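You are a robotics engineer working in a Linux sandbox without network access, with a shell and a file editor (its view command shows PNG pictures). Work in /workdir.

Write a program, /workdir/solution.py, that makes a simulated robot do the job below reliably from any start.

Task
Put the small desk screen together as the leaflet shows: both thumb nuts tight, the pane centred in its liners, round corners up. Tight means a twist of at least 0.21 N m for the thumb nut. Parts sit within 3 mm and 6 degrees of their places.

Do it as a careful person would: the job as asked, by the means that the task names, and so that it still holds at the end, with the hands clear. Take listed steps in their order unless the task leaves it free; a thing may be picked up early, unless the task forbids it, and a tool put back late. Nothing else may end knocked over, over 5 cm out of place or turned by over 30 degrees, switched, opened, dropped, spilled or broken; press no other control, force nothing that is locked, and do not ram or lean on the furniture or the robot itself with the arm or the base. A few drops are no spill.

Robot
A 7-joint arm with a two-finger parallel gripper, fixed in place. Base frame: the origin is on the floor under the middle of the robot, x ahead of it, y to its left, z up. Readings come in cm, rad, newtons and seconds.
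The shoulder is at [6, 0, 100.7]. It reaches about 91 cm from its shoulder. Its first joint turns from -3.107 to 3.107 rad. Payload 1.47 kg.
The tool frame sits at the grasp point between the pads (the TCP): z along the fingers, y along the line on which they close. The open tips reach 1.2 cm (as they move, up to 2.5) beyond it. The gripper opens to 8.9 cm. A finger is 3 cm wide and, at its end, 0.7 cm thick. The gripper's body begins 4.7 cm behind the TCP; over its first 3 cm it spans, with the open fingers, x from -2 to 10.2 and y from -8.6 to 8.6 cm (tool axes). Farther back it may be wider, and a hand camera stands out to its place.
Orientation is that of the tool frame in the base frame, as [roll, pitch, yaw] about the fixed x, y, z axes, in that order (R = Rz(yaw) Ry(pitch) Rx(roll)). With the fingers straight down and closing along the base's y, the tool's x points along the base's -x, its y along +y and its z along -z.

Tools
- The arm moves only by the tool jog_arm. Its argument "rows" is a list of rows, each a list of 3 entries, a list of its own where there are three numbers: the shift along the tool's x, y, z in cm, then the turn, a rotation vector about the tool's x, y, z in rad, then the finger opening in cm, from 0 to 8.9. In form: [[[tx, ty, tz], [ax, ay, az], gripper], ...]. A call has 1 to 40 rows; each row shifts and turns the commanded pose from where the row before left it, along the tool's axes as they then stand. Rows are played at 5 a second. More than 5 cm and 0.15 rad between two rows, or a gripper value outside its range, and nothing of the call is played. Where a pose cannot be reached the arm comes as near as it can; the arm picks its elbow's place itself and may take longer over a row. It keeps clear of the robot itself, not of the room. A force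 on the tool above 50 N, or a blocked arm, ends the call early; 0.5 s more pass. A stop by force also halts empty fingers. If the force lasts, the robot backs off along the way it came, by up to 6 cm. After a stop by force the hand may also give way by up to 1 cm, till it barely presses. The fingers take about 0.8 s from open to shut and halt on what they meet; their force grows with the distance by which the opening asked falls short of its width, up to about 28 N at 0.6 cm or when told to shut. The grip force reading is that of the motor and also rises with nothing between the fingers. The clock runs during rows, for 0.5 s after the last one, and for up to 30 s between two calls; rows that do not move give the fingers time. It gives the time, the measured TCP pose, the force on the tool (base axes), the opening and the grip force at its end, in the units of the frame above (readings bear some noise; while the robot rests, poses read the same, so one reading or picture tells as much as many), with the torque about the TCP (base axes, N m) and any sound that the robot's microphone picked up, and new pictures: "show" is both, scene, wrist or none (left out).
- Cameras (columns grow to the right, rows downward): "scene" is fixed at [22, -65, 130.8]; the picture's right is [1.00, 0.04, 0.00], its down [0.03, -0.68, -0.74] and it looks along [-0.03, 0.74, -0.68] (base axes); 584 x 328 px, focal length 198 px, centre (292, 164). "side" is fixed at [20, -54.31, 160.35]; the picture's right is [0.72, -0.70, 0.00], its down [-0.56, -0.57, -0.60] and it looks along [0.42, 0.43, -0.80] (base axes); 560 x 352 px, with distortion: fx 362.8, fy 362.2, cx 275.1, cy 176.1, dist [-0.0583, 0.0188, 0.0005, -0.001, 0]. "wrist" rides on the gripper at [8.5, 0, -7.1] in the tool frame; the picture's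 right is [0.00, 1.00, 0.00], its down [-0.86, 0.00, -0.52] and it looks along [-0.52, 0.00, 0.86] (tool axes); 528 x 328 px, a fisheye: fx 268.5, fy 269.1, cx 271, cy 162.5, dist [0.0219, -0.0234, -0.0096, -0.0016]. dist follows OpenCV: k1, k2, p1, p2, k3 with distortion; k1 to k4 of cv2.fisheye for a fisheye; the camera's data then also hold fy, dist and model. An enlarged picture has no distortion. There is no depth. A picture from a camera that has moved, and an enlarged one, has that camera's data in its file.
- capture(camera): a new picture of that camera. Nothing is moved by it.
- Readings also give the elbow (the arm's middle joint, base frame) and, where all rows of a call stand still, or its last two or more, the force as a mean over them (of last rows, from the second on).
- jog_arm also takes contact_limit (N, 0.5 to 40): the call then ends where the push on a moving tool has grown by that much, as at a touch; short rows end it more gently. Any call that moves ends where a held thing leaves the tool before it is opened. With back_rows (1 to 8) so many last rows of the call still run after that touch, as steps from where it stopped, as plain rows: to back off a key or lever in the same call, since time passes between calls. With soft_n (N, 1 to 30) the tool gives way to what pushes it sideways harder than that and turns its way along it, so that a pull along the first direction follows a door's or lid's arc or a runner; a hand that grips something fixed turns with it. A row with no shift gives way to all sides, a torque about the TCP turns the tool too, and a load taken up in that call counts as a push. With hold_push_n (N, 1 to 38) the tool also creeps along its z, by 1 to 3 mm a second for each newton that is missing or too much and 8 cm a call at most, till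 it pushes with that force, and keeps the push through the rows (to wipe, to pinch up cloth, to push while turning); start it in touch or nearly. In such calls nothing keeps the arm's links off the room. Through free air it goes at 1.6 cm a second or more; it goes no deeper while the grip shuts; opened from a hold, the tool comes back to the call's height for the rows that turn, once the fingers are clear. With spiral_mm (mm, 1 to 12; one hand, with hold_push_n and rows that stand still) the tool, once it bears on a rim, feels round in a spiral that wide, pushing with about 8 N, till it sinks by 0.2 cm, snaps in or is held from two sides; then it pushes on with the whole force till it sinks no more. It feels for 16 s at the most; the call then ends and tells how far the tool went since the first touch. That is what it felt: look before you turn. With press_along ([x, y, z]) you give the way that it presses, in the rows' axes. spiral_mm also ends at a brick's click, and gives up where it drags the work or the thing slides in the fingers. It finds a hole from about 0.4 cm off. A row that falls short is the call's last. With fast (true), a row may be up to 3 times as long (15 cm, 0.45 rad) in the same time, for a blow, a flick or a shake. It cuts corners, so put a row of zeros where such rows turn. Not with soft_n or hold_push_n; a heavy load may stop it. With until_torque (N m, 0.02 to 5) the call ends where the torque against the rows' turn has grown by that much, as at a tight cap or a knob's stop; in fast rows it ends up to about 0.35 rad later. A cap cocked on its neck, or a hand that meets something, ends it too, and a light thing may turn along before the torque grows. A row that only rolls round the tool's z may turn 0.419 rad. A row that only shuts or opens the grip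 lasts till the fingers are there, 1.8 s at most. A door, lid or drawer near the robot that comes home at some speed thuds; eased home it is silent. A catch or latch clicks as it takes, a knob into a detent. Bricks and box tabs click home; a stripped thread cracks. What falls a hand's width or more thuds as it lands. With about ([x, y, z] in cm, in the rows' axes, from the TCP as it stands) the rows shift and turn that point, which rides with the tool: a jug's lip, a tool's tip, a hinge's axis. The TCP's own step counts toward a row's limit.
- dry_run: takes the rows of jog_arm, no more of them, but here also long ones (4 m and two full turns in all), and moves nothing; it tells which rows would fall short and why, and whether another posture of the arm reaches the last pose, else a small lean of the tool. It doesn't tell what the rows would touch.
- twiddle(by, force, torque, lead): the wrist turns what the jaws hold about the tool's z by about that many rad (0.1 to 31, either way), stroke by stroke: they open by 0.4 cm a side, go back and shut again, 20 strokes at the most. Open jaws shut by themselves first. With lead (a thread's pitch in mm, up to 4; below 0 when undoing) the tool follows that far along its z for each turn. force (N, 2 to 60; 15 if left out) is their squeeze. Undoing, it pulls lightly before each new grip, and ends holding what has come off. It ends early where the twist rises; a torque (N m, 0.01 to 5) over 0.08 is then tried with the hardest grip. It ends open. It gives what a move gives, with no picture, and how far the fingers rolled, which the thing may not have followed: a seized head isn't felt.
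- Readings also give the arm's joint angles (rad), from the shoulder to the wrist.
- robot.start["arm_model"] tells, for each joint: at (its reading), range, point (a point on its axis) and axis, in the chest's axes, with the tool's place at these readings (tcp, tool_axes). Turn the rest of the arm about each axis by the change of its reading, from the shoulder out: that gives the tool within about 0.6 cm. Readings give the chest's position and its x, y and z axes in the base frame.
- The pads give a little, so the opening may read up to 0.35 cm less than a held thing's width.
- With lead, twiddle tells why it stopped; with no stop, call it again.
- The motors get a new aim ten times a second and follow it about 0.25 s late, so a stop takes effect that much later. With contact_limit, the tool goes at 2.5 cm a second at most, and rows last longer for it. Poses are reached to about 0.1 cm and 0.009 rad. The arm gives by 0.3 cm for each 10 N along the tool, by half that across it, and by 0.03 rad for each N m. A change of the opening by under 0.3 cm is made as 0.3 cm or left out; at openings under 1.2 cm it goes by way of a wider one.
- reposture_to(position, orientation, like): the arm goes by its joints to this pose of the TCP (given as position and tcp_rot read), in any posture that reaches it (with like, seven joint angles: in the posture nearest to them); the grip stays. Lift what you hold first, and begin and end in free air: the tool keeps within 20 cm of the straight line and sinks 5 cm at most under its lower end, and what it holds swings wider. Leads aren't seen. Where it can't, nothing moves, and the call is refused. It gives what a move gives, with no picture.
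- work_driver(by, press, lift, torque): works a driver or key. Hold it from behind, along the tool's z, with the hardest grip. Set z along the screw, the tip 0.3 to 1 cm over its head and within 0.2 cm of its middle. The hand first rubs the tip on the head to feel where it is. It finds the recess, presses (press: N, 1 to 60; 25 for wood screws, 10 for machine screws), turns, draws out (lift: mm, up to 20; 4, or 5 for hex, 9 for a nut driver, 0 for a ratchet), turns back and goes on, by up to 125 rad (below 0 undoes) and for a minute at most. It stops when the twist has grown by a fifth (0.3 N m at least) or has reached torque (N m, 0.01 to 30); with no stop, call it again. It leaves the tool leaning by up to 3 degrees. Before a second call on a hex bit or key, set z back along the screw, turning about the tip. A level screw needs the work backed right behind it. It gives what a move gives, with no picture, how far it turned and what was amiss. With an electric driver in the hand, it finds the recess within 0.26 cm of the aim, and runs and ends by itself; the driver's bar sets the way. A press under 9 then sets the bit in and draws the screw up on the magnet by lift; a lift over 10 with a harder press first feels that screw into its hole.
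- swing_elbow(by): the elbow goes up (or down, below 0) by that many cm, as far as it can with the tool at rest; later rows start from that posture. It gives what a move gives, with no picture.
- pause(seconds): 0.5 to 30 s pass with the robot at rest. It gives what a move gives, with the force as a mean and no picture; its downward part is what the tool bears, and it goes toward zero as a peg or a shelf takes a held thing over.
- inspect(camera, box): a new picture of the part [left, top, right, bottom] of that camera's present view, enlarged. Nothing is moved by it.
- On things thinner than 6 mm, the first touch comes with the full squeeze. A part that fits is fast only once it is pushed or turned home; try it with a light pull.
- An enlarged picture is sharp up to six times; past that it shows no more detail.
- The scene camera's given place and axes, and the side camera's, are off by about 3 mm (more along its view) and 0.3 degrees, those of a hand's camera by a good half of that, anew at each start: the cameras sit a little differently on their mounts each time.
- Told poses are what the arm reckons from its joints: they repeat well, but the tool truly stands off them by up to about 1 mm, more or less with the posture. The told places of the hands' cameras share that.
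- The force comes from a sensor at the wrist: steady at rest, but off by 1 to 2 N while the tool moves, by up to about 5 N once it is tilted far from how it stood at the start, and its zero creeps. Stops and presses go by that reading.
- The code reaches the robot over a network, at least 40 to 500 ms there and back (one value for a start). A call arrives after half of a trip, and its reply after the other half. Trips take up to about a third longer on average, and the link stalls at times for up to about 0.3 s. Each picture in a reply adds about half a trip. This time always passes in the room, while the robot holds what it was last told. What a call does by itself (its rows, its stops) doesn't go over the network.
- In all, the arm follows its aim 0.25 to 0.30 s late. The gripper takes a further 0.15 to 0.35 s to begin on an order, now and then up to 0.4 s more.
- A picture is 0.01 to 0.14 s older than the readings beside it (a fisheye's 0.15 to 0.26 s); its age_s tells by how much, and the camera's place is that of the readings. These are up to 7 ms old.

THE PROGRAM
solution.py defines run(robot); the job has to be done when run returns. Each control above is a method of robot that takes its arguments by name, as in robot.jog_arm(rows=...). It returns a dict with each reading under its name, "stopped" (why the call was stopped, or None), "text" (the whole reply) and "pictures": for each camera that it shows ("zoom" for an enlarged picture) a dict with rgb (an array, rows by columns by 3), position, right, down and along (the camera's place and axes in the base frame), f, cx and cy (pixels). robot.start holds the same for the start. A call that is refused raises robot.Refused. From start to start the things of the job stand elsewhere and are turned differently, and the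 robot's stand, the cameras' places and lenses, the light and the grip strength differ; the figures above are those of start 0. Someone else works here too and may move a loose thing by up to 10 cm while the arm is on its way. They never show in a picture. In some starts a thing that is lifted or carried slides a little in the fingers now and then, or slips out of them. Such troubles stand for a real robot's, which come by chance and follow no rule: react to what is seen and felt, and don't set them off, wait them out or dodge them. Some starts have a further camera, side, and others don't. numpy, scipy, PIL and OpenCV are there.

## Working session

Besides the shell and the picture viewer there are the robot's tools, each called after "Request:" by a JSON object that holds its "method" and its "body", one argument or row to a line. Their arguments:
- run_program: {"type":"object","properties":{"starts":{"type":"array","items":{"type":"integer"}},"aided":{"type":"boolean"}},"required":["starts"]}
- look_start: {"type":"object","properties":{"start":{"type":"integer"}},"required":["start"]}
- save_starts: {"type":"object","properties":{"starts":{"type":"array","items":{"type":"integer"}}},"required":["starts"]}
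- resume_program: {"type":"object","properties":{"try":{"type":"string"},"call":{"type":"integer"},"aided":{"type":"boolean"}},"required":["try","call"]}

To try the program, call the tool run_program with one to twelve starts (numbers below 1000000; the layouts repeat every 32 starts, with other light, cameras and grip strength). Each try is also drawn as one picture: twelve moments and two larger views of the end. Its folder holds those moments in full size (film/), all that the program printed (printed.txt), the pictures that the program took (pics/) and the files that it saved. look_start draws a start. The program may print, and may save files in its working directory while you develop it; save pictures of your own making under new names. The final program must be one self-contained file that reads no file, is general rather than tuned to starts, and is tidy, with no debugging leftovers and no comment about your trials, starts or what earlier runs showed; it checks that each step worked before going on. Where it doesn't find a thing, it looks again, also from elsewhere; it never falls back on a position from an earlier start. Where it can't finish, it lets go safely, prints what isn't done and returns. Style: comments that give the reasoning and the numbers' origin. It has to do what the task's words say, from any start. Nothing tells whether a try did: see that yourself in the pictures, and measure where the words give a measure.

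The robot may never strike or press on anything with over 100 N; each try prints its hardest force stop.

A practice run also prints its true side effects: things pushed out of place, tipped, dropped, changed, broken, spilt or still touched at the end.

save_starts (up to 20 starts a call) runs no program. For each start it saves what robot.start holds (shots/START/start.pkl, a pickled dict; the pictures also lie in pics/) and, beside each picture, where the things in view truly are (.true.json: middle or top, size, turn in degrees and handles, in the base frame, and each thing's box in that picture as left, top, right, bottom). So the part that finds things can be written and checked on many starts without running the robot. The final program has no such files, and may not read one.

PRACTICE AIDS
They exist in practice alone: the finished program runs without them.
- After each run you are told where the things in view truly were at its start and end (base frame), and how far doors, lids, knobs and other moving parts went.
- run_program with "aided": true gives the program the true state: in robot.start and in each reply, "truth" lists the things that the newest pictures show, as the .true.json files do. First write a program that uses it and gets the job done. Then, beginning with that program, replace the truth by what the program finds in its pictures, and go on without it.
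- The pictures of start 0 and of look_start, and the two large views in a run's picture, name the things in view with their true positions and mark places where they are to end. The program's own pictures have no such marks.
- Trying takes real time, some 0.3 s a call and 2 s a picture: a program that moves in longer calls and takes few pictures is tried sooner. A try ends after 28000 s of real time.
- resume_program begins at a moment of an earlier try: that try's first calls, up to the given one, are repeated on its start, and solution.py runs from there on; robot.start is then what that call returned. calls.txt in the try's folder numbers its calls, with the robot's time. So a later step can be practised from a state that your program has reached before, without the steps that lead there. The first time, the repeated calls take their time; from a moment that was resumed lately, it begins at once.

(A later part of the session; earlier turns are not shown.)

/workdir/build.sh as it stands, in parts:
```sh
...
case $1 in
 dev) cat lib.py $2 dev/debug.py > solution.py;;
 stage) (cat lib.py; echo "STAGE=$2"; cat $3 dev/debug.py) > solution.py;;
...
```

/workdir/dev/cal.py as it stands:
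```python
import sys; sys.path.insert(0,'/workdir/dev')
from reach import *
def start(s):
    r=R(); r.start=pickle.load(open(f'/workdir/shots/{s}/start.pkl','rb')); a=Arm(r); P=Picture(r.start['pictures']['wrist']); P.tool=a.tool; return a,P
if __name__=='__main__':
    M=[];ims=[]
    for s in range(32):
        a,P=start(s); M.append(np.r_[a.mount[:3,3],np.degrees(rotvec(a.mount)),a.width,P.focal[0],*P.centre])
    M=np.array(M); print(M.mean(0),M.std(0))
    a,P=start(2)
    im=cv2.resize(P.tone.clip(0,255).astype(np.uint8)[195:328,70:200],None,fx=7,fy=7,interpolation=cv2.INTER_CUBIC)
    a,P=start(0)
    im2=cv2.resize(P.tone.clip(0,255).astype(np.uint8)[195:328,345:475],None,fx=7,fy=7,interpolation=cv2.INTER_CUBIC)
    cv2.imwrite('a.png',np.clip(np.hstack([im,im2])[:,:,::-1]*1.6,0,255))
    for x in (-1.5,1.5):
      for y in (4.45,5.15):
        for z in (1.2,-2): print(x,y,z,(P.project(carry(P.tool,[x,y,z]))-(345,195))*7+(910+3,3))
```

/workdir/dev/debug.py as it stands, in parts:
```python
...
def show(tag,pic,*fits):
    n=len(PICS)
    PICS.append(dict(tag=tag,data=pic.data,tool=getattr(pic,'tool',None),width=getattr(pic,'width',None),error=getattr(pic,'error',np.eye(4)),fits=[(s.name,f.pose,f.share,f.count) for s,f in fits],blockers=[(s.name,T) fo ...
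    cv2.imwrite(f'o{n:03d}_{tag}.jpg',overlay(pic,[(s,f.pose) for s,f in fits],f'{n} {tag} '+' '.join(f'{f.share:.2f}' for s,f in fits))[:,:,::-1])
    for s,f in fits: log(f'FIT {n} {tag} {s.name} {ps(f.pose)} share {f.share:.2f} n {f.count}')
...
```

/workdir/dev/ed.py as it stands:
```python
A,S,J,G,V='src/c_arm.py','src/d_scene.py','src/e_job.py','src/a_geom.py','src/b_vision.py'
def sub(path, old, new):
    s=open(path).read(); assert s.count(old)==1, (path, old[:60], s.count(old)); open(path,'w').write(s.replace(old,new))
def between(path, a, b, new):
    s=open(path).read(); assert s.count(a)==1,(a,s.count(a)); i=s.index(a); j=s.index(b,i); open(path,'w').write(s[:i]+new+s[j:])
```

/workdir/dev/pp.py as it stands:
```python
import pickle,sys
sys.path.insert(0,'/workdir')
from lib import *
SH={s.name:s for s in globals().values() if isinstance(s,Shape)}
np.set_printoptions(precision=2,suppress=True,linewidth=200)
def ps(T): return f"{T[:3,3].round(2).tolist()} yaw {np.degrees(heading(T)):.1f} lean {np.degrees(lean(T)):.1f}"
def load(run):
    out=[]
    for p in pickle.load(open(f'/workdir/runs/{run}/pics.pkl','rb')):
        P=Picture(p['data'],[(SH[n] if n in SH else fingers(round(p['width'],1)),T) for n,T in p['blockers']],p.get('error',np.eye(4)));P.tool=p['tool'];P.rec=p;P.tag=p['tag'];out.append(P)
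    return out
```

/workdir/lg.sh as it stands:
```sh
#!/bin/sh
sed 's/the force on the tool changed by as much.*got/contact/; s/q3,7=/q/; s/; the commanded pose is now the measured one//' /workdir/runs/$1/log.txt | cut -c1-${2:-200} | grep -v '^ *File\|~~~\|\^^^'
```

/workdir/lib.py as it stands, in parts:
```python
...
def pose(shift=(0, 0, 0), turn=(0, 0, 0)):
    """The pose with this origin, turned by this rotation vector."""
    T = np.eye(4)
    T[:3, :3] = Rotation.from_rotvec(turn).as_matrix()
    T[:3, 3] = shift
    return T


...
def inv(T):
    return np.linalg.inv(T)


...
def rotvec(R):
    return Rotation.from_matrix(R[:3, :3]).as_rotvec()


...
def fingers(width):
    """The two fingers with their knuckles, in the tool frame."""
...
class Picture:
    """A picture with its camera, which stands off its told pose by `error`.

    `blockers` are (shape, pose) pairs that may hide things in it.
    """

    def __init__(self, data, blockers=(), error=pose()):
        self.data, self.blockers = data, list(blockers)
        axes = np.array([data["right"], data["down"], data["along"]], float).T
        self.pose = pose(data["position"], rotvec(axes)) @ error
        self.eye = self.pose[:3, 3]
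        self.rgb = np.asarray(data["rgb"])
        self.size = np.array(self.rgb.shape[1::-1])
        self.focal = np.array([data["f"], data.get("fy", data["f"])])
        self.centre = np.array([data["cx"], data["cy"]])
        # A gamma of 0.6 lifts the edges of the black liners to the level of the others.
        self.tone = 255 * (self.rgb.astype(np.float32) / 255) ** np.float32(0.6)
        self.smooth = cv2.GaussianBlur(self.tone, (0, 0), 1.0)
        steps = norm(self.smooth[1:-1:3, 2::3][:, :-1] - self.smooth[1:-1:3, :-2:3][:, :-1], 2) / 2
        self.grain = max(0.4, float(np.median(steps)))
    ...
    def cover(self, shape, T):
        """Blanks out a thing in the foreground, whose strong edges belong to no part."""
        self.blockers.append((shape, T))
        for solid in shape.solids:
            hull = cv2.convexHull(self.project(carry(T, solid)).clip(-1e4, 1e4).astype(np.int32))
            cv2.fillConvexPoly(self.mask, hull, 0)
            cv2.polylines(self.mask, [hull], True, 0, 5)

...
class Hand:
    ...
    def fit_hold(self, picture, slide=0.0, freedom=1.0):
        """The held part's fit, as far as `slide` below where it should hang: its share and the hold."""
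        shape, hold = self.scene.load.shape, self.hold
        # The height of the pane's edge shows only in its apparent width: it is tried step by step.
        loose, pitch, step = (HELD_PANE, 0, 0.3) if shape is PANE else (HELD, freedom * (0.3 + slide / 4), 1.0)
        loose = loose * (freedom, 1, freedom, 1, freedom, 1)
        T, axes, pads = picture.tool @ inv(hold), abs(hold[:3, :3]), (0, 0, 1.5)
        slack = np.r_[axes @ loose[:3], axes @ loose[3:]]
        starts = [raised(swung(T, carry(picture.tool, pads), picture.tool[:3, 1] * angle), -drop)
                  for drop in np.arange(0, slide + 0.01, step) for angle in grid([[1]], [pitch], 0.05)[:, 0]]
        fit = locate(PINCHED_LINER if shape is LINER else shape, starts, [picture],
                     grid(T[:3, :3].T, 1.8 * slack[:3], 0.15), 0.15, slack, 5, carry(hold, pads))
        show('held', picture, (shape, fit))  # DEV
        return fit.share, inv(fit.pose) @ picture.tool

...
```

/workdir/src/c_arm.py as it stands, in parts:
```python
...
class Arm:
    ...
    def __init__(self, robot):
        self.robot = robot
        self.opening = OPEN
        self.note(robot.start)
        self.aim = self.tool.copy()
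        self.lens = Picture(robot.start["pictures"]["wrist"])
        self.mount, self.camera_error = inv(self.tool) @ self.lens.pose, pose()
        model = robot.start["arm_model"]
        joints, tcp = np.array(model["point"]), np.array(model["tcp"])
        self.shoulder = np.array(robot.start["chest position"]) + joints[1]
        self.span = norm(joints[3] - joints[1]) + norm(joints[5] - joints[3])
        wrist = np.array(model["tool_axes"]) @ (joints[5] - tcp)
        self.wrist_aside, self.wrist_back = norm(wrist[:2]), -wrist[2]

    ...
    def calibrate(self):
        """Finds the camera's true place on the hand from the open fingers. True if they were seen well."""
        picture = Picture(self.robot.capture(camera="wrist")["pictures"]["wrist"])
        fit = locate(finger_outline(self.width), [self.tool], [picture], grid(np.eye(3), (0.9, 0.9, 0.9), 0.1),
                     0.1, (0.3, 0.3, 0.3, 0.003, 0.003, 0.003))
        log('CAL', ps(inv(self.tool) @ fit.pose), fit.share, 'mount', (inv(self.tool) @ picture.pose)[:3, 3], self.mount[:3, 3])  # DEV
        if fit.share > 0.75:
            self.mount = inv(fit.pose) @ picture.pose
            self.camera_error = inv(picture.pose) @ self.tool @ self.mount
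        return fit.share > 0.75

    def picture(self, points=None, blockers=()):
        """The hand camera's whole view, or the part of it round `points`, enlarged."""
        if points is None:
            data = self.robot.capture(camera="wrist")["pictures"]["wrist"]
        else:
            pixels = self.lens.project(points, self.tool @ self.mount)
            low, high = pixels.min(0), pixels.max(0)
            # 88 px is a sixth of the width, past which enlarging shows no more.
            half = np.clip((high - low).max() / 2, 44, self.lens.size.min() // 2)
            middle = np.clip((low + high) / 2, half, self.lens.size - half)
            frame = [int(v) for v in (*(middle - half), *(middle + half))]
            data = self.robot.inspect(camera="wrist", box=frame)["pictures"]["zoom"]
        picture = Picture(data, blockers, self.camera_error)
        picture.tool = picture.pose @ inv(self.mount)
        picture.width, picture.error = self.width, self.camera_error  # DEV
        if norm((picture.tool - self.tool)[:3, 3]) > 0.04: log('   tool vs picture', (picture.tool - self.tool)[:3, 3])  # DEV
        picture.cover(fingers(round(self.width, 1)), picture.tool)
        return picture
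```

Request:
{"method": "run_program", "body": {
  "starts": [21,15]
}}

```text
start 21: the program ran to its end; ended at 43 s after 26 calls; force stops 0; side effects: none; picture: runs/023_start21/film.png
truly, at the start (base frame, cm): screen foot plate middle [65.5, -4.1, 76.5], turned -86.0 degrees; screen clamp middle [69.6, 36.3, 78.6], turned -82.0 degrees; clamp liner middle [59.5, 38.2, 77.6], turned -76.0 degrees; screen clamp middle [70.0, 27.3, 78.6], turned -93.0 degrees; clamp liner middle [59.7, 33.2, 77.6], turned -108.0 degrees; frosted pane middle [67.2, -33.8, 84.7], turned 11.0 degrees; thumb nut middle [59.9, 27.7, 76.2], turned -88.0 degrees; thumb nut middle [60.1, 22.5, 76.2], turned -88.0 degrees
truly, at the end (base frame, cm): screen foot plate middle [65.5, -4.1, 76.5], turned -86.0 degrees; screen clamp middle [69.6, 36.3, 78.6], turned -82.0 degrees; clamp liner middle [59.5, 38.2, 77.6], turned -76.0 degrees; screen clamp middle [70.0, 27.3, 78.6], turned -93.0 degrees; clamp liner middle [59.7, 33.2, 77.6], turned -108.0 degrees; frosted pane middle [67.2, -33.8, 84.7], turned 11.0 degrees; thumb nut middle [59.9, 27.7, 76.2], turned -88.0 degrees; thumb nut middle [60.1, 22.5, 76.2], turned -88.0 degrees; pane stand middle [67.2, -33.8, 77.2], turned -79.0 degrees
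(55, 20, 95, 3.1) d [0.112 0.039 0.017] rot [-0.134  0.032 -0.056] fresh ['stopped', 'text', 'taken', 'pictures'] 
(60, 25, 85, 3.1) d [ 0.112  0.029 -0.003] rot [-0.144  0.029 -0.052] fresh ['stopped', 'text', 'taken', 'pictures'] 
(61, 25, 85, 3.1) d [0.091 0.044 0.017] rot [-0.024  0.041 -0.029] fresh ['stopped', 'text', '5.10 times; it has an f, cx and cy of its own', 'pictures'] 
(61, 24, 85, 3.1) d [ 0.091 -0.016 -0.014] rot [-0.104 -0.102  0.012] fresh ['stopped', 'text', '5.10 times; it has an f, cx and cy of its own', 'pictures'] 
(60, 25, 85, 1.5) d [0.062 0.023 0.003] rot [-0.101  0.19  -0.118] fresh ['stopped', 'text', 'taken', 'pictures'] 
(60, 25, 85, 0) d [0.082 0.057 0.034] rot [ 0.145  0.018 -0.085] fresh ['stopped', 'text', 'taken', 'pictures'] 
(68, -5, 86, 0) d [ 0.086 -0.013  0.017] rot [ 0.132  0.124 -0.088] fresh ['stopped', 'text', 'taken', 'pictures'] 
(68, -8, 86, 0) d [0.116 0.027 0.007] rot [ 0.119  0.107 -0.093] fresh ['stopped', 'text', 'taken', 'pictures'] 
(68, -5, 86, 1.5) d [0.102 0.024 0.027] rot [ 0.011  0.166 -0.083] fresh ['stopped', 'text', 'taken', 'pictures'] 
(68, -5, 86, 3.0) d [0.121 0.023 0.024] rot [-0.163  0.028 -0.031] fresh ['stopped', 'text', 'taken', 'pictures'] 
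(68, -8, 86, 3.0) d [ 0.09  -0.004  0.024] rot [-0.041 -0.06  -0.037] fresh ['stopped', 'text', 'taken', 'pictures'] 
(55, -25, 100, 2.5) d [0.061 0.031 0.033] rot [-0.104  0.052 -0.084] fresh ['stopped', 'text', 'taken', 'pictures'] 
(55, -25, 100, 0) d [ 0.08   0.022 -0.01 ] rot [ 0.161  0.154 -0.03 ] fresh ['stopped', 'text', 'taken', 'pictures']

start 15: the program ran to its end; ended at 38 s after 26 calls; force stops 0; side effects: none; picture: runs/023_start15/film.png
truly, at the start (base frame, cm): screen foot plate middle [65.4, -6.5, 76.5], turned 69.0 degrees; screen clamp middle [70.5, 34.5, 78.6], turned -85.0 degrees; clamp liner middle [60.5, 37.0, 77.6], turned -79.0 degrees; screen clamp middle [70.3, 25.5, 78.6], turned -96.0 degrees; clamp liner middle [60.4, 32.0, 77.6], turned -111.0 degrees; frosted pane middle [58.4, -33.9, 84.7], turned -2.0 degrees; thumb nut middle [60.3, 26.5, 76.2], turned -91.0 degrees; thumb nut middle [60.2, 21.3, 76.2], turned -91.0 degrees
truly, at the end (base frame, cm): screen foot plate middle [65.4, -6.5, 76.5], turned 69.0 degrees; screen clamp middle [70.5, 34.5, 78.6], turned -85.0 degrees; clamp liner middle [60.5, 37.0, 77.6], turned -79.0 degrees; screen clamp middle [70.3, 25.5, 78.6], turned -96.0 degrees; clamp liner middle [60.4, 32.0, 77.6], turned -111.0 degrees; frosted pane middle [58.4, -33.9, 84.7], turned -2.0 degrees; thumb nut middle [60.3, 26.5, 76.2], turned -91.0 degrees; thumb nut middle [60.2, 21.3, 76.2], turned -91.0 degrees; pane stand middle [58.4, -33.9, 77.2], turned -92.0 degrees
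(55, 20, 95, 3.1) d [-0.041  0.074 -0.014] rot [-0.111  0.045 -0.037] fresh ['stopped', 'text', 'taken', 'pictures'] 
(60, 25, 85, 3.1) d [-0.062  0.103 -0.055] rot [-0.125  0.003 -0.087] fresh ['stopped', 'text', 'taken', 'pictures'] 
(61, 25, 85, 3.1) d [-0.043  0.069  0.005] rot [-0.008 -0.016 -0.101] fresh ['stopped', 'text', '5.10 times; it has an f, cx and cy of its own', 'pictures'] 
(61, 24, 85, 3.1) d [-0.033  0.099 -0.025] rot [-0.031 -0.008 -0.08 ] fresh ['stopped', 'text', '5.10 times; it has an f, cx and cy of its own', 'pictures'] 
(60, 25, 85, 1.5) d [-0.06   0.068 -0.   ] rot [ 0.015  0.133 -0.099] fresh ['stopped', 'text', 'taken', 'pictures'] 
(60, 25, 85, 0) d [-0.054  0.094 -0.013] rot [ 0.174  0.105 -0.018] fresh ['stopped', 'text', 'taken', 'pictures'] 
(68, -5, 86, 0) d [-0.054  0.056 -0.003] rot [ 0.216  0.091 -0.027] fresh ['stopped', 'text', 'taken', 'pictures'] 
(68, -8, 86, 0) d [-0.054  0.071  0.017] rot [ 0.164  0.045 -0.043] fresh ['stopped', 'text', 'taken', 'pictures'] 
(68, -5, 86, 1.5) d [-0.063  0.121 -0.02 ] rot [ 0.023  0.136 -0.077] fresh ['stopped', 'text', 'taken', 'pictures'] 
(68, -5, 86, 3.0) d [-0.048  0.06  -0.01 ] rot [-0.081 -0.007  0.016] fresh ['stopped', 'text', 'taken', 'pictures'] 
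(68, -8, 86, 3.0) d [-0.077  0.093 -0.03 ] rot [-0.017 -0.022 -0.078] fresh ['stopped', 'text', 'taken', 'pictures'] 
(55, -25, 100, 2.5) d [-0.053  0.06   0.01 ] rot [-0.016  0.106  0.009] fresh ['stopped', 'text', 'taken', 'pictures'] 
(55, -25, 100, 0) d [-0.046  0.044  0.003] rot [ 0.156  0.089 -0.085] fresh ['stopped', 'text', 'taken', 'pictures']
```

```bash
cd /workdir; cat runs/023_start21/printed.txt runs/023_start15/printed.txt | cut -c1-200
```

```text
(55, 20, 95, 3.1) d [0.112 0.039 0.017] rot [-0.134  0.032 -0.056] fresh ['stopped', 'text', 'taken', 'pictures'] 
(60, 25, 85, 3.1) d [ 0.112  0.029 -0.003] rot [-0.144  0.029 -0.052] fresh ['stopped', 'text', 'taken', 'pictures'] 
(61, 25, 85, 3.1) d [0.091 0.044 0.017] rot [-0.024  0.041 -0.029] fresh ['stopped', 'text', '5.10 times; it has an f, cx and cy of its own', 'pictures'] 
(61, 24, 85, 3.1) d [ 0.091 -0.016 -0.014] rot [-0.104 -0.102  0.012] fresh ['stopped', 'text', '5.10 times; it has an f, cx and cy of its own', 'pictures'] 
(60, 25, 85, 1.5) d [0.062 0.023 0.003] rot [-0.101  0.19  -0.118] fresh ['stopped', 'text', 'taken', 'pictures'] 
(60, 25, 85, 0) d [0.082 0.057 0.034] rot [ 0.145  0.018 -0.085] fresh ['stopped', 'text', 'taken', 'pictures'] 
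(68, -5, 86, 0) d [ 0.086 -0.013  0.017] rot [ 0.132  0.124 -0.088] fresh ['stopped', 'text', 'taken', 'pictures'] 
(68, -8, 86, 0) d [0.116 0.027 0.007] rot [ 0.119  0.107 -0.093] fresh ['stopped', 'text', 'taken', 'pictures'] 
(68, -5, 86, 1.5) d [0.102 0.024 0.027] rot [ 0.011  0.166 -0.083] fresh ['stopped', 'text', 'taken', 'pictures'] 
(68, -5, 86, 3.0) d [0.121 0.023 0.024] rot [-0.163  0.028 -0.031] fresh ['stopped', 'text', 'taken', 'pictures'] 
(68, -8, 86, 3.0) d [ 0.09  -0.004  0.024] rot [-0.041 -0.06  -0.037] fresh ['stopped', 'text', 'taken', 'pictures'] 
(55, -25, 100, 2.5) d [0.061 0.031 0.033] rot [-0.104  0.052 -0.084] fresh ['stopped', 'text', 'taken', 'pictures'] 
(55, -25, 100, 0) d [ 0.08   0.022 -0.01 ] rot [ 0.161  0.154 -0.03 ] fresh ['stopped', 'text', 'taken', 'pictures'] 
(55, 20, 95, 3.1) d [-0.041  0.074 -0.014] rot [-0.111  0.045 -0.037] fresh ['stopped', 'text', 'taken', 'pictures'] 
(60, 25, 85, 3.1) d [-0.062  0.103 -0.055] rot [-0.125  0.003 -0.087] fresh ['stopped', 'text', 'taken', 'pictures'] 
(61, 25, 85, 3.1) d [-0.043  0.069  0.005] rot [-0.008 -0.016 -0.101] fresh ['stopped', 'text', '5.10 times; it has an f, cx and cy of its own', 'pictures'] 
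(61, 24, 85, 3.1) d [-0.033  0.099 -0.025] rot [-0.031 -0.008 -0.08 ] fresh ['stopped', 'text', '5.10 times; it has an f, cx and cy of its own', 'pictures'] 
(60, 25, 85, 1.5) d [-0.06   0.068 -0.   ] rot [ 0.015  0.133 -0.099] fresh ['stopped', 'text', 'taken', 'pictures'] 
(60, 25, 85, 0) d [-0.054  0.094 -0.013] rot [ 0.174  0.105 -0.018] fresh ['stopped', 'text', 'taken', 'pictures'] 
(68, -5, 86, 0) d [-0.054  0.056 -0.003] rot [ 0.216  0.091 -0.027] fresh ['stopped', 'text', 'taken', 'pictures'] 
(68, -8, 86, 0) d [-0.054  0.071  0.017] rot [ 0.164  0.045 -0.043] fresh ['stopped', 'text', 'taken', 'pictures'] 
(68, -5, 86, 1.5) d [-0.063  0.121 -0.02 ] rot [ 0.023  0.136 -0.077] fresh ['stopped', 'text', 'taken', 'pictures'] 
(68, -5, 86, 3.0) d [-0.048  0.06  -0.01 ] rot [-0.081 -0.007  0.016] fresh ['stopped', 'text', 'taken', 'pictures'] 
(68, -8, 86, 3.0) d [-0.077  0.093 -0.03 ] rot [-0.017 -0.022 -0.078] fresh ['stopped', 'text', 'taken', 'pictures'] 
(55, -25, 100, 2.5) d [-0.053  0.06   0.01 ] rot [-0.016  0.106  0.009] fresh ['stopped', 'text', 'taken', 'pictures'] 
(55, -25, 100, 0) d [-0.046  0.044  0.003] rot [ 0.156  0.089 -0.085] fresh ['stopped', 'text', 'taken', 'pictures'] 
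```

```bash
cd /workdir && cat > /tmp/e2.py <<'EOF'
exec(open('dev/ed.py').read())
sub(V,'''    """A picture with its camera, which stands off its told pose by `error`.

    `blockers` are (shape, pose) pairs that may hide things in it.
    """

    def __init__(self, data, blockers=(), error=pose()):
        self.data, self.blockers = data, list(blockers)
        axes = np.array([data["right"], data["down"], data["along"]], float).T
        self.pose = pose(data["position"], rotvec(axes)) @ error
        self.eye = self.pose[:3, 3]
''','''    """A picture with its camera's pose. `blockers` are (shape, pose) pairs that may hide things in it."""

    def __init__(self, data, camera, blockers=()):
        self.data, self.blockers = data, list(blockers)
        self.pose, self.eye = camera, camera[:3, 3]
''')
sub(A,'''        self.lens = Picture(robot.start["pictures"]["wrist"])
        self.mount, self.camera_error = inv(self.tool) @ self.lens.pose, pose()
''','''        told = robot.start["pictures"]["wrist"]
        axes = np.array([told["right"], told["down"], told["along"]], float).T
        self.lens = Picture(told, pose(told["position"], rotvec(axes)))
        self.mount = inv(self.tool) @ self.lens.pose
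''')
sub(A,'''        picture = Picture(self.robot.capture(camera="wrist")["pictures"]["wrist"])
''','''        picture = Picture(self.robot.capture(camera="wrist")["pictures"]["wrist"], self.tool @ self.mount)
''')
sub(A,''', 'mount', (inv(self.tool) @ picture.pose)[:3, 3], self.mount[:3, 3])''',''')''')
sub(A,'''            self.camera_error = inv(picture.pose) @ self.tool @ self.mount
''','')
between(A,'''        picture = Picture(data, blockers, self.camera_error)''','''        picture.cover(fingers''','''        picture = Picture(data, self.tool @ self.mount, blockers)
        picture.tool, picture.width = self.tool, self.width  # DEV
''')
sub(A,"picture.cover(fingers(round(self.width, 1)), picture.tool)","picture.cover(fingers(round(self.width, 1)), self.tool)")
sub(J,'''        shape, hold = self.scene.load.shape, self.hold
        # The height''','''        shape, hold, tool = self.scene.load.shape, self.hold, self.arm.tool
        # The height''')
s=open(J).read().replace('picture.tool','tool'); open(J,'w').write(s)
sub('dev/debug.py',"error=getattr(pic,'error',np.eye(4)),","camera=pic.pose,")
sub('dev/pp.py',"P=Picture(p['data'],[(SH[n] if n in SH else fingers(round(p['width'],1)),T) for n,T in p['blockers']],p.get('error',np.eye(4)));","P=Picture(p['data'],camera(p),[(SH[n] if n in SH else fingers(round(p['width'],1)),T) for n,T in p['blockers']]);")
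sub('dev/pp.py',"def load(run):","def camera(p):\n    d=p['data']; return p['camera'] if 'camera' in p else pose(d['position'],rotvec(np.array([d['right'],d['down'],d['along']]).T))@p.get('error',np.eye(4))\ndef load(run):")
sub('dev/cal.py',"P=Picture(r.start['pictures']['wrist']);","P=a.lens;")
EOF
python3 /tmp/e2.py; grep -n 'picture.tool\|camera_error' src/*.py; sed -n '/def calibrate/,$p' src/c_arm.py; ./lg.sh 022_start15 190 | grep -v 'tool vs\|settle' | tail -75
```

```text
src/c_arm.py:203:        picture.tool, picture.width = self.tool, self.width  # DEV
    def calibrate(self):
        """Finds the camera's true place on the hand from the open fingers. True if they were seen well."""
        picture = Picture(self.robot.capture(camera="wrist")["pictures"]["wrist"], self.tool @ self.mount)
        fit = locate(finger_outline(self.width), [self.tool], [picture], grid(np.eye(3), (0.9, 0.9, 0.9), 0.1),
                     0.1, (0.3, 0.3, 0.3, 0.003, 0.003, 0.003))
        log('CAL', ps(inv(self.tool) @ fit.pose), fit.share)  # DEV
        if fit.share > 0.75:
            self.mount = inv(fit.pose) @ picture.pose
        return fit.share > 0.75

    def picture(self, points=None, blockers=()):
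        """The hand camera's whole view, or the part of it round `points`, enlarged."""
        if points is None:
            data = self.robot.capture(camera="wrist")["pictures"]["wrist"]
        else:
            pixels = self.lens.project(points, self.tool @ self.mount)
            low, high = pixels.min(0), pixels.max(0)
            # 88 px is a sixth of the width, past which enlarging shows no more.
            half = np.clip((high - low).max() / 2, 44, self.lens.size.min() // 2)
            middle = np.clip((low + high) / 2, half, self.lens.size - half)
            frame = [int(v) for v in (*(middle - half), *(middle + half))]
            data = self.robot.inspect(camera="wrist", box=frame)["pictures"]["zoom"]
        picture = Picture(data, self.tool @ self.mount, blockers)
        picture.tool, picture.width = self.tool, self.width  # DEV
        picture.cover(fingers(round(self.width, 1)), self.tool)
        return picture
  #500 jog_ n=3 {'contact_limit': 20} t=1916.8 p=[59.98, -15.3, 88.3] F=[0.2, 0.5, 0.5] T=[-0.07, -0.01, 0.0] w=2.13 g=20.8 q-0.5,0.3,-3.0 
FIT 64 held liner [60.07, -15.5, 82.76] yaw 69.1 lean 0.7 share 0.85 n 110
FIT 65 held liner [60.07, -15.5, 82.77] yaw 69.2 lean 0.7 share 0.89 n 110
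   in hand change [0. 0. 0.] [ 0. -0. -0.]
  #503 jog_ n=2 {'contact_limit': 8} t=1919.2 p=[59.95, -15.21, 88.49] F=[0.3, 0.5, 0.6] T=[-0.08, 0.01, -0.01] w=2.13 g=21.0 q-0.5,0.3,-3.0 
  #505 jog_ n=27 {'contact_limit': 4} t=1922.1 p=[59.91, -15.2, 87.71] F=[0.2, 0.5, 1.0] T=[-0.08, -0.02, 0.01] w=2.13 g=20.5 q-0.5,0.3,-3.0 ["stopped in row 7: contact"]
TOUCH left 2.88 [0.2 0.5 1. ]
  #506 jog_ n=23 {'contact_limit': 4} t=1923.3 p=[59.9, -15.2, 87.71] F=[0.0, 0.5, 1.0] T=[-0.07, -0.01, 0.02] w=2.13 g=20.3 q-0.5,0.3,-3.0 ["stopped in row 3: contact"]
TOUCH left 2.88 [0.  0.5 1. ]
  HOP [0.1 0. ] left 2.88
  #507 jog_ n=3 {'contact_limit': 20} t=1924.6 p=[59.93, -15.19, 88.35] F=[0.3, 0.7, 0.4] T=[-0.11, 0.01, 0.01] w=2.13 g=20.1 q-0.5,0.3,-3.0 
FIT 66 held liner [59.99, -15.4, 82.75] yaw 69.1 lean 0.7 share 0.91 n 110
FIT 67 held liner [59.98, -15.4, 82.76] yaw 69.1 lean 0.7 share 0.90 n 110
   in hand change [0. 0. 0.] [ 0. -0. -0.]
  #510 jog_ n=2 {'contact_limit': 8} t=1927.0 p=[59.86, -15.41, 88.49] F=[0.1, 0.7, 0.5] T=[-0.1, -0.02, 0.0] w=2.13 g=21.0 q-0.5,0.3,-3.0 
  #514 jog_ n=26 {'contact_limit': 4} t=1932.2 p=[59.83, -15.38, 87.72] F=[0.5, 0.4, 1.0] T=[-0.08, 0.02, 0.01] w=2.13 g=20.9 q-0.5,0.3,-3.0 ["stopped in row 5: contact"]
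TOUCH left 2.89 [0.5 0.4 1. ]
  #515 jog_ n=23 {'contact_limit': 4} t=1933.4 p=[59.82, -15.37, 87.72] F=[0.4, 0.5, 1.1] T=[-0.07, 0.04, 0.01] w=2.13 g=20.6 q-0.5,0.3,-3.0 ["stopped in row 3: contact"]
TOUCH left 2.89 [0.4 0.5 1.1]
  HOP [-0.1  0. ] left 2.89
  #516 jog_ n=3 {'contact_limit': 20} t=1934.7 p=[59.85, -15.38, 88.31] F=[0.2, 0.5, 0.3] T=[-0.08, -0.01, 0.01] w=2.13 g=21.1 q-0.6,0.3,-3.0 
FIT 68 held liner [59.91, -15.57, 82.76] yaw 69.2 lean 0.6 share 0.92 n 110
FIT 69 held liner [59.9, -15.57, 82.77] yaw 69.2 lean 0.6 share 0.91 n 110
   in hand change [0. 0. 0.] [ 0. -0. -0.]
  #519 jog_ n=2 {'contact_limit': 8} t=1937.1 p=[59.71, -15.21, 88.47] F=[0.2, 0.6, 0.3] T=[-0.09, -0.01, 0.0] w=2.13 g=20.7 q-0.5,0.3,-3.0 
  #521 jog_ n=26 {'contact_limit': 4} t=1940.3 p=[59.65, -15.16, 87.5] F=[0.1, 0.6, 0.4] T=[-0.08, 0.04, 0.02] w=2.13 g=20.7 q-0.5,0.3,-3.0 ["stopped in row 8: contact"]
TOUCH left 2.67 [0.1 0.6 0.4]
  #522 jog_ n=22 {'contact_limit': 4} t=1942.4 p=[59.65, -15.08, 86.94] F=[0.2, 1.1, 0.5] T=[-0.04, -0.04, 0.01] w=2.13 g=20.7 q-0.5,0.3,-2.9 ["stopped in row 7: contact"]
TOUCH left 2.11 [0.2 1.1 0.5]
  #523 jog_ n=18 {'contact_limit': 4} t=1943.6 p=[59.67, -15.11, 86.97] F=[-0.2, 1.2, 0.7] T=[-0.04, -0.01, 0.02] w=2.13 g=20.3 q-0.5,0.3,-2.9 ["stopped in row 3: contact"]
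TOUCH left 2.14 [-0.2  1.2  0.7]
  HOP [0.  0.2] left 2.14
  #524 jog_ n=4 {'contact_limit': 20} t=1945.0 p=[59.62, -15.17, 88.29] F=[0.2, 0.4, 0.5] T=[-0.07, 0.0, -0.01] w=2.13 g=21.1 q-0.5,0.3,-3.0 
FIT 70 held liner [59.72, -15.41, 82.73] yaw 69.2 lean 1.0 share 0.89 n 110
FIT 71 held liner [59.71, -15.41, 82.73] yaw 69.2 lean 1.0 share 0.88 n 110
   in hand change [0. 0. 0.] [ 0. -0. -0.]
  #527 jog_ n=2 {'contact_limit': 8} t=1947.4 p=[59.54, -15.23, 88.46] F=[0.0, 0.4, 0.5] T=[-0.07, -0.03, 0.01] w=2.13 g=20.9 q-0.6,0.3,-3.0 
  #530 jog_ n=27 {'contact_limit': 4} t=1953.2 p=[59.69, -15.03, 86.34] F=[1.1, 1.5, -0.2] T=[-0.01, -0.06, 0.03] w=2.13 g=21.3 q-0.5,0.3,-2.9 ["stopped in row 14: contact"]
TOUCH left 1.52 [ 1.1  1.5 -0.2]
  #531 jog_ n=14 {'contact_limit': 12} t=1956.6 p=[59.74, -15.08, 84.72] F=[-0.8, 3.5, 5.0] T=[0.11, 0.01, 0.03] w=2.13 g=21.2 q-0.5,0.3,-2.9 
TOUCH left -0.1 [-0.8  3.5  5. ]
  HOP [-0.   0.3] left -0.1
FIT 72 placed liner [59.73, -15.14, 78.58] yaw 69.4 lean 0.1 share 0.99 n 142
   PLACED off [0.07, -0.16, 0.11] yaw 0.4 lean 0.2
  #536 jog_ n=5 {'contact_limit': 8} t=1968.5 p=[60.23, 31.86, 84.68] F=[0.2, 0.5, 0.7] T=[-0.07, -0.01, 0.01] w=3.48 g=0.1 q0.5,0.0,0.9 
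FIT 73 liner liner [60.33, 32.08, 75.34] yaw 68.9 lean 0.1 share 0.98 n 214
  #539 jog_ n=9 {'contact_limit': 6} t=1972.5 p=[60.37, 32.06, 80.83] F=[0.0, 0.4, 0.5] T=[-0.06, -0.03, 0.0] w=3.48 g=0.1 q0.5,0.0,0.9 
  #541 jog_ n=3 {'contact_limit': 12} t=1975.2 p=[60.35, 32.04, 81.84] F=[0.2, 0.5, 0.3] T=[-0.07, 0.0, 0.01] w=2.13 g=20.7 q0.5,0.0,0.9 
   carry at 2
FIT 74 at_clamp clamp [72.3, 1.45, 75.78] yaw 69.4 lean 0.1 share 0.78 n 1209
FIT 75 at_clamp clamp [72.3, 1.45, 75.78] yaw 69.4 lean 0.1 share 0.78 n 1209
   vs expected [-0.14, -0.34, 0.04] yaw -0.1 lean 0.1
FIT 76 held liner [65.48, 0.49, 83.84] yaw 69.4 lean 0.4 share 0.88 n 108
FIT 77 held liner [65.43, 0.5, 83.93] yaw 69.3 lean 0.4 share 0.70 n 108
   in hand change [-0.01 -0.01 -0.17] [-0.11  0.4   0.18]
  #549 jog_ n=3 {'contact_limit': 8} t=1988.0 p=[66.74, 3.5, 88.69] F=[0.2, 0.5, 0.3] T=[-0.09, 0.0, 0.02] w=2.13 g=21.1 q-0.4,0.5,-2.5 
  #554 jog_ n=26 {'contact_limit': 4} t=1995.1 p=[66.73, 3.51, 87.66] F=[0.0, 0.6, 0.4] T=[-0.06, 0.03, 0.02] w=2.13 g=21.3 q-0.4,0.5,-2.5 ["stopped in row 9: contact"]
TOUCH left 2.6 [0.  0.6 0.4]
  #555 jog_ n=21 {'contact_limit': 4} t=1996.5 p=[66.74, 3.51, 87.67] F=[-0.1, 0.9, 0.3] T=[-0.12, 0.03, 0.01] w=2.13 g=20.6 q-0.4,0.5,-2.5 ["stopped in row 4: contact"]
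TOUCH left 2.61 [-0.1  0.9  0.3]
  HOP [0. 0.] left 2.61
  #556 jog_ n=3 {'contact_limit': 20} t=1997.7 p=[66.76, 3.51, 88.46] F=[0.4, 0.7, 0.3] T=[-0.1, 0.02, 0.0] w=2.13 g=20.5 q-0.4,0.5,-2.5 
FIT 78 held liner [66.93, 3.32, 82.78] yaw 69.4 lean 0.2 share 0.81 n 108
FIT 79 held liner [66.92, 3.32, 82.8] yaw 69.5 lean 0.5 share 0.80 n 108
   in hand change [ 0.  0. -0.] [0. 0. 0.]
Traceback (most recent call last):
RuntimeError: dev time limit
```

```bash
cd /workdir && for s in 15 8 9 28 21 16; do echo "$s: $(grep -c twid runs/022_start$s/log.txt) twiddles"; done; ./lg.sh 022_start15 200 | grep 'twid\|PLACED\|STOPPED' | sed "s/n=0 {'by': //; s/, 'lead.*3} / /; s/'mean force[^']*', //" | awk 'NR<12 || NR%4==0 || /PLACED|STOPPED|stopped/' | cut -c1-170 | head -70
```

```text
15: 107 twiddles
8: 47 twiddles
9: 44 twiddles
28: 44 twiddles
21: 44 twiddles
16: 44 twiddles
   PLACED off [-0.06, 0.02, 0.03] yaw -0.2 lean 0.2
   PLACED off [0.01, -0.09, 0.12] yaw 0.2 lean 0.4
   PLACED off [0.01, -0.02, 0.72] yaw -0.0 lean 0.1
  #161 twid 1.8 t=265.7 p=[64.87, -17.18, 80.54] F=[0.4, -0.4, -0.2] T=[0.05, 0.05, 0.0] w=4.2 g=0.1 q-0.2,-0.1,-1.1 ['mean force: [0.36, -0.35, -0
  #163 twid 1.8 t=277.6 p=[64.88, -17.17, 80.51] F=[0.5, -0.2, -0.2] T=[0.02, 0.07, -0.02] w=4.2 g=0.1 q-0.3,0.0,-1.0 ['mean force: [0.41, -0.33, -
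  #165 twid 1.8 t=290.1 p=[64.9, -17.12, 80.55] F=[0.5, 0.0, -0.1] T=[0.01, 0.07, -0.01] w=4.17 g=0.1 q-0.3,0.0,-1.0 ['mean force: [0.51, -0.36, -0
  #167 twid 1.8 t=301.9 p=[64.87, -17.18, 80.54] F=[0.4, -0.2, 0.0] T=[0.01, 0.05, -0.01] w=4.2 g=0.1 q-0.3,0.0,-1.0 ['mean force: [0.07, 0.01, 0.0
  #169 twid 1.8 t=314.0 p=[64.89, -17.14, 80.41] F=[0.3, -0.1, -0.1] T=[0.01, 0.04, -0.01] w=4.17 g=0.0 q-0.3,0.1,-1.0 ['mean force: [0.5, -0.49, -
  #171 twid 1.8 t=326.2 p=[64.88, -17.16, 80.39] F=[0.3, -0.2, -0.1] T=[0.02, 0.02, -0.02] w=4.2 g=0.0 q-0.3,0.1,-1.0 ['mean force: [0.28, -0.17, -
  #173 twid 1.8 t=338.4 p=[64.95, -17.1, 80.46] F=[0.4, 0.0, -0.2] T=[0.0, 0.05, -0.02] w=4.2 g=0.0 q-0.3,0.1,-1.0 ['mean force: [0.55, -0.23, -0.7
  #175 twid 1.8 t=350.5 p=[64.86, -17.11, 80.32] F=[0.4, -0.1, -0.2] T=[0.01, 0.04, 0.0] w=4.2 g=0.0 q-0.3,0.1,-1.0 ['mean force: [0.35, -0.3, -0.1
  #177 twid 1.8 t=362.7 p=[64.83, -17.19, 80.28] F=[0.5, -0.1, 0.1] T=[0.01, 0.06, 0.0] w=4.2 g=0.1 q-0.3,0.1,-1.0 ['mean force: [0.56, -0.39, -0.0
  #185 twid 1.8 t=411.2 p=[64.85, -17.18, 80.15] F=[0.6, 0.0, -0.2] T=[0.0, 0.08, -0.01] w=4.2 g=0.1 q-0.4,0.1,-1.0 ['mean force: [0.38, 0.08, -0.1
  #193 twid 1.8 t=459.5 p=[64.8, -17.21, 79.97] F=[0.6, 0.0, 0.0] T=[0.01, 0.1, -0.01] w=4.17 g=0.0 q-0.4,0.1,-1.0 ['mean force: [0.57, -0.28, -0.1
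  #201 twid 1.8 t=508.0 p=[64.82, -17.16, 79.9] F=[0.4, 0.1, -0.2] T=[0.01, 0.07, 0.0] w=4.2 g=0.2 q-0.4,0.1,-1.0 ['mean force: [1.03, -0.67, -0.83
  #209 twid 1.8 t=558.0 p=[64.92, -17.09, 79.84] F=[0.5, 0.1, 0.1] T=[-0.01, 0.07, 0.0] w=4.2 g=0.0 q-0.4,0.1,-1.0 ['mean force: [0.69, 0.14, -0.01
  #217 twid 1.8 t=609.6 p=[64.89, -17.12, 79.85] F=[0.5, 0.0, 0.2] T=[0.02, 0.06, 0.01] w=4.23 g=0.2 q-0.4,0.1,-1.0 ['mean force: [0.54, 0.01, 0.09
   PLACED off [-0.03, 0.21, -0.02] yaw 0.0 lean 0.2
   PLACED off [-0.02, 0.19, -0.01] yaw -0.0 lean 0.4
  #234 twid 1.8 t=695.8 p=[64.98, -17.05, 79.76] F=[0.4, 0.1, 0.0] T=[-0.01, 0.03, 0.02] w=4.11 g=0.0 q-0.3,0.1,-1.0 ['mean force: [0.2, 0.14, 0.03
  #242 twid 1.8 t=748.1 p=[65.02, -16.99, 79.84] F=[0.3, 0.3, 0.4] T=[-0.04, 0.03, 0.01] w=4.11 g=0.1 q-0.3,0.1,-1.0 ['mean force: [0.38, 0.29, 0.4
  #250 twid 1.8 t=801.1 p=[65.04, -17.0, 79.81] F=[0.3, 0.1, 0.4] T=[-0.02, 0.03, 0.02] w=4.11 g=0.0 q-0.4,0.1,-1.0 ['mean force: [0.25, 0.25, 0.37
  #258 twid 1.8 t=857.5 p=[64.95, -17.09, 79.78] F=[0.4, 0.6, 0.2] T=[-0.1, 0.06, 0.01] w=4.11 g=0.0 q-0.4,0.1,-1.0 ['mean force: [0.26, 0.51, 0.15
  #266 twid 1.8 t=914.7 p=[64.99, -17.03, 79.85] F=[0.2, 0.1, 0.5] T=[-0.02, 0.01, -0.01] w=4.11 g=0.1 q-0.4,0.1,-1.0 ['mean force: [0.12, 0.17, 0.
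  #274 twid 1.8 t=978.0 p=[65.02, -16.98, 79.78] F=[0.0, -0.1, 0.4] T=[0.02, -0.01, 0.01] w=4.11 g=0.0 q-0.4,0.1,-1.0 ['mean force: [0.13, -0.03, 0
   STOPPED field 'the twist at the wrist rose to the torque asked for'
   PLACED off [-0.07, -0.15, -0.01] yaw -0.0 lean 0.2
   PLACED off [0.03, -0.01, 0.76] yaw -0.0 lean 0.0
  #356 twid 1.8 t=1136.0 p=[71.96, 1.55, 80.55] F=[0.0, -0.1, 0.2] T=[0.0, -0.01, -0.01] w=4.2 g=0.1 q-0.1,0.2,-1.0 ['mean force: [0.21, -0.24, -0.
  #364 twid 1.8 t=1183.9 p=[71.94, 1.52, 80.35] F=[0.1, -0.1, 0.4] T=[-0.01, 0.0, 0.01] w=4.2 g=0.0 q-0.1,0.2,-1.0 ['mean force: [0.04, -0.25, 0.16
  #372 twid 1.8 t=1232.9 p=[71.94, 1.51, 80.28] F=[0.2, -0.3, 0.1] T=[0.0, 0.02, 0.01] w=4.17 g=0.0 q-0.1,0.2,-1.0 ['mean force: [0.17, -0.41, 0.02
  #380 twid 1.8 t=1281.1 p=[71.95, 1.51, 80.15] F=[0.1, 0.0, -0.2] T=[-0.02, -0.02, 0.02] w=4.2 g=0.0 q-0.1,0.2,-1.0 ['mean force: [0.08, -0.24, -0
  #388 twid 1.8 t=1329.1 p=[71.89, 1.42, 79.94] F=[0.1, 0.1, -0.2] T=[-0.03, 0.0, 0.01] w=4.23 g=0.0 q-0.1,0.2,-1.0 ['mean force: [-0.28, -0.09, 0.
  #396 twid 1.8 t=1380.2 p=[72.01, 1.65, 79.9] F=[0.1, 0.0, 0.2] T=[-0.03, -0.01, 0.01] w=4.11 g=0.2 q-0.1,0.2,-1.0 ['mean force: [0.17, 0.08, 0.06
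  #404 twid 1.8 t=1433.3 p=[71.94, 1.51, 79.86] F=[0.2, 0.1, 0.1] T=[-0.04, 0.0, 0.01] w=4.11 g=0.0 q-0.1,0.2,-1.0 ['mean force: [0.08, 0.22, 0.01]
   PLACED off [-0.03, 0.19, -0.01] yaw -0.0 lean 0.3
   PLACED off [-0.03, 0.21, -0.05] yaw -0.0 lean 0.2
  #421 twid 1.8 t=1524.6 p=[72.0, 1.64, 79.87] F=[0.3, -0.1, 0.3] T=[0.01, 0.01, 0.02] w=4.11 g=0.1 q-0.1,0.1,-1.0 ['mean force: [0.17, -0.13, 0.27
  #429 twid 1.8 t=1581.3 p=[72.03, 1.66, 79.82] F=[0.2, 0.0, 0.3] T=[-0.01, -0.01, 0.02] w=4.11 g=0.0 q-0.1,0.1,-1.0 ['mean force: [0.08, -0.01, 0.
  #437 twid 1.8 t=1665.2 p=[72.03, 1.68, 79.76] F=[0.3, 0.2, 0.4] T=[-0.04, 0.03, 0.01] w=4.2 g=0.0 q-0.1,0.2,-1.0 ['mean force: [0.22, 0.37, 0.36]
  #445 twid 1.8 t=1751.2 p=[72.09, 1.76, 79.83] F=[0.0, 0.3, 0.4] T=[-0.06, -0.04, -0.01] w=4.2 g=0.0 q-0.1,0.2,-1.0 ['mean force: [0.17, 0.19, 0.2
  #453 twid 1.8 t=1828.1 p=[72.05, 1.7, 79.82] F=[0.0, 0.1, 0.5] T=[-0.04, -0.05, 0.0] w=4.2 g=0.0 q-0.1,0.2,-1.0 ['mean force: [0.08, 0.2, 0.53]',
   STOPPED field 'the twist at the wrist rose to the torque asked for'
   PLACED off [-0.06, -0.07, -0.09] yaw -0.0 lean 0.1
   PLACED off [0.07, -0.16, 0.11] yaw 0.4 lean 0.2
```

```bash
cd /workdir && for s in 15 21 9; do echo == $s; grep 'twid' runs/022_start$s/log.txt | sed "s/.* t=\([0-9.]*\) p=\[\([^]]*\)\].*T=\[\([^]]*\)\] w=\([0-9.]*\).*rolled: \([-0-9.]*\)', 'strokes: \([0-9]*\)'\(.*\)/\1 [\2] w\4 r\5 s\6\7/" | awk -v s=$s '(s==15 && NR>18 && NR<62) || (s!=15 && NR>18 && NR<24)' | cut -c1-150; done; grep -h -o 'g=2[0-9.]*' runs/022_start21/log.txt | head -1
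```

```text
== 15
483.7 [64.97, -17.17, 79.92] w4.17 r1.798 s2]
495.9 [64.92, -17.13, 79.9] w4.2 r1.798 s2]
508.0 [64.82, -17.16, 79.9] w4.2 r1.798 s2]
520.5 [64.94, -17.1, 79.89] w4.2 r1.798 s2]
532.9 [64.92, -17.11, 79.89] w4.2 r1.798 s2]
545.6 [64.94, -17.09, 79.88] w4.2 r1.798 s2]
558.0 [64.92, -17.09, 79.84] w4.2 r1.798 s2]
571.1 [64.93, -17.08, 79.86] w4.23 r1.798 s2]
584.1 [64.91, -17.14, 79.85] w4.23 r1.798 s2]
596.6 [64.86, -17.15, 79.84] w4.23 r1.798 s2]
609.6 [64.89, -17.12, 79.85] w4.23 r1.798 s2]
623.0 [64.87, -17.12, 79.85] w4.23 r1.798 s2]
636.0 [64.84, -17.19, 79.81] w4.23 r1.798 s2]
656.5 [64.94, -17.08, 79.83] w4.11 r1.798 s2]
668.7 [64.98, -17.05, 79.79] w4.11 r1.798 s2]
682.4 [65.0, -17.05, 79.81] w4.11 r1.798 s2]
695.8 [64.98, -17.05, 79.76] w4.11 r1.798 s2]
707.9 [64.99, -17.03, 79.78] w4.11 r1.798 s2]
721.2 [65.06, -16.95, 79.84] w4.11 r1.798 s2]
734.8 [65.01, -17.01, 79.77] w4.11 r1.798 s2]
748.1 [65.02, -16.99, 79.84] w4.11 r1.798 s2]
761.5 [64.96, -17.07, 79.8] w4.11 r1.798 s2]
774.5 [65.04, -17.0, 79.81] w4.11 r1.798 s2]
787.8 [65.05, -16.95, 79.81] w4.11 r1.798 s2]
801.1 [65.04, -17.0, 79.81] w4.11 r1.798 s2]
815.4 [64.97, -17.06, 79.71] w4.11 r1.798 s2]
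829.2 [64.98, -17.02, 79.87] w4.11 r1.798 s2]
843.2 [64.97, -17.05, 79.87] w4.11 r1.798 s2]
857.5 [64.95, -17.09, 79.78] w4.11 r1.798 s2]
871.4 [65.0, -17.03, 79.85] w4.11 r1.798 s2]
885.6 [64.97, -17.07, 79.81] w4.11 r1.798 s2]
900.8 [64.92, -17.08, 79.73] w4.11 r1.798 s2]
914.7 [64.99, -17.03, 79.85] w4.11 r1.798 s2]
929.9 [64.97, -17.03, 79.79] w4.11 r1.798 s2]
944.1 [64.98, -17.03, 79.79] w4.11 r1.798 s2]
958.1 [64.96, -17.05, 79.8] w4.11 r1.798 s2]
978.0 [65.02, -16.98, 79.78] w4.11 r1.798 s3]
995.8 [64.99, -17.0, 79.76] w4.2 r0.646 s2, 'stopped: the twist at the wrist rose to the torque asked for']
1099.3 [71.92, 1.5, 80.63] w4.2 r1.798 s2]
1111.7 [71.92, 1.51, 80.76] w4.2 r1.798 s2]
1123.9 [71.96, 1.57, 80.47] w4.2 r1.798 s2]
1136.0 [71.96, 1.55, 80.55] w4.2 r1.798 s2]
1147.8 [71.91, 1.48, 80.44] w4.17 r1.798 s2]
== 21
555.6 [61.4, 5.79, 79.89] w4.16 r1.798 s2]
568.1 [61.39, 5.79, 79.86] w4.2 r1.798 s2]
580.5 [61.37, 5.76, 79.83] w4.2 r1.798 s2]
598.0 [61.13, 5.74, 79.84] w4.16 r0.175 s2, 'stopped: the twist at the wrist rose to the torque asked for']
670.1 [62.71, -14.27, 80.6] w4.16 r1.798 s2]
== 9
528.0 [68.61, -5.75, 80.01] w4.22 r1.798 s2]
540.0 [68.6, -5.79, 79.78] w4.14 r1.798 s2]
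552.0 [68.62, -5.87, 79.98] w4.22 r1.798 s2]
568.9 [68.86, -5.76, 79.88] w4.14 r0.175 s2, 'stopped: the twist at the wrist rose to the torque asked for']
816.1 [63.34, -24.93, 80.48] w4.14 r1.798 s2]
g=28.4
```

```bash
cd /workdir && for d in runs/022_* runs/021_*; do echo "$d $(stat -c %y $d/o000* | cut -c12-19) $(stat -c %y $d/log.txt | cut -c12-19) $(tail -1 $d/calls.txt | cut -c1-30)"; done
```

```text
runs/022_start15 11:10:20 12:05:54 559 2000.1 s jog_arm
runs/022_start16 11:11:04 11:38:54 279 939.2 s inspect
runs/022_start21 11:11:10 11:46:28 447 1218.7 s inspect
runs/022_start28 11:10:25 11:42:56 292 1052.8 s inspect
runs/022_start8 11:10:25 11:47:11 416 1188.4 s inspect
runs/022_start9 11:10:23 11:55:58 690 1428.6 s inspect
runs/021_start15 09:53:23 10:45:58 523 2001.1 s jog_arm
runs/021_start16 09:53:24 10:55:29 978 2003.3 s jog_arm
runs/021_start18 09:52:30 10:52:51 1006 1960.1 s jog_arm
runs/021_start19 09:53:27 10:29:57 553 1224.9 s inspect
runs/021_start21 09:52:36 10:30:23 544 1436.1 s jog_arm
runs/021_start22 09:54:09 10:53:39 961 2008.0 s jog_arm
runs/021_start23 09:54:05 10:17:43 296 947.8 s inspect
runs/021_start25 09:54:15 10:47:43 771 1881.6 s jog_arm
runs/021_start28 09:52:36 10:12:02 197 791.4 s jog_arm
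runs/021_start4 09:53:28 10:46:07 832 1634.6 s inspect
runs/021_start8 09:54:13 10:05:53 167 461.3 s jog_arm
runs/021_start9 09:52:36 10:16:52 299 934.1 s jog_arm
```

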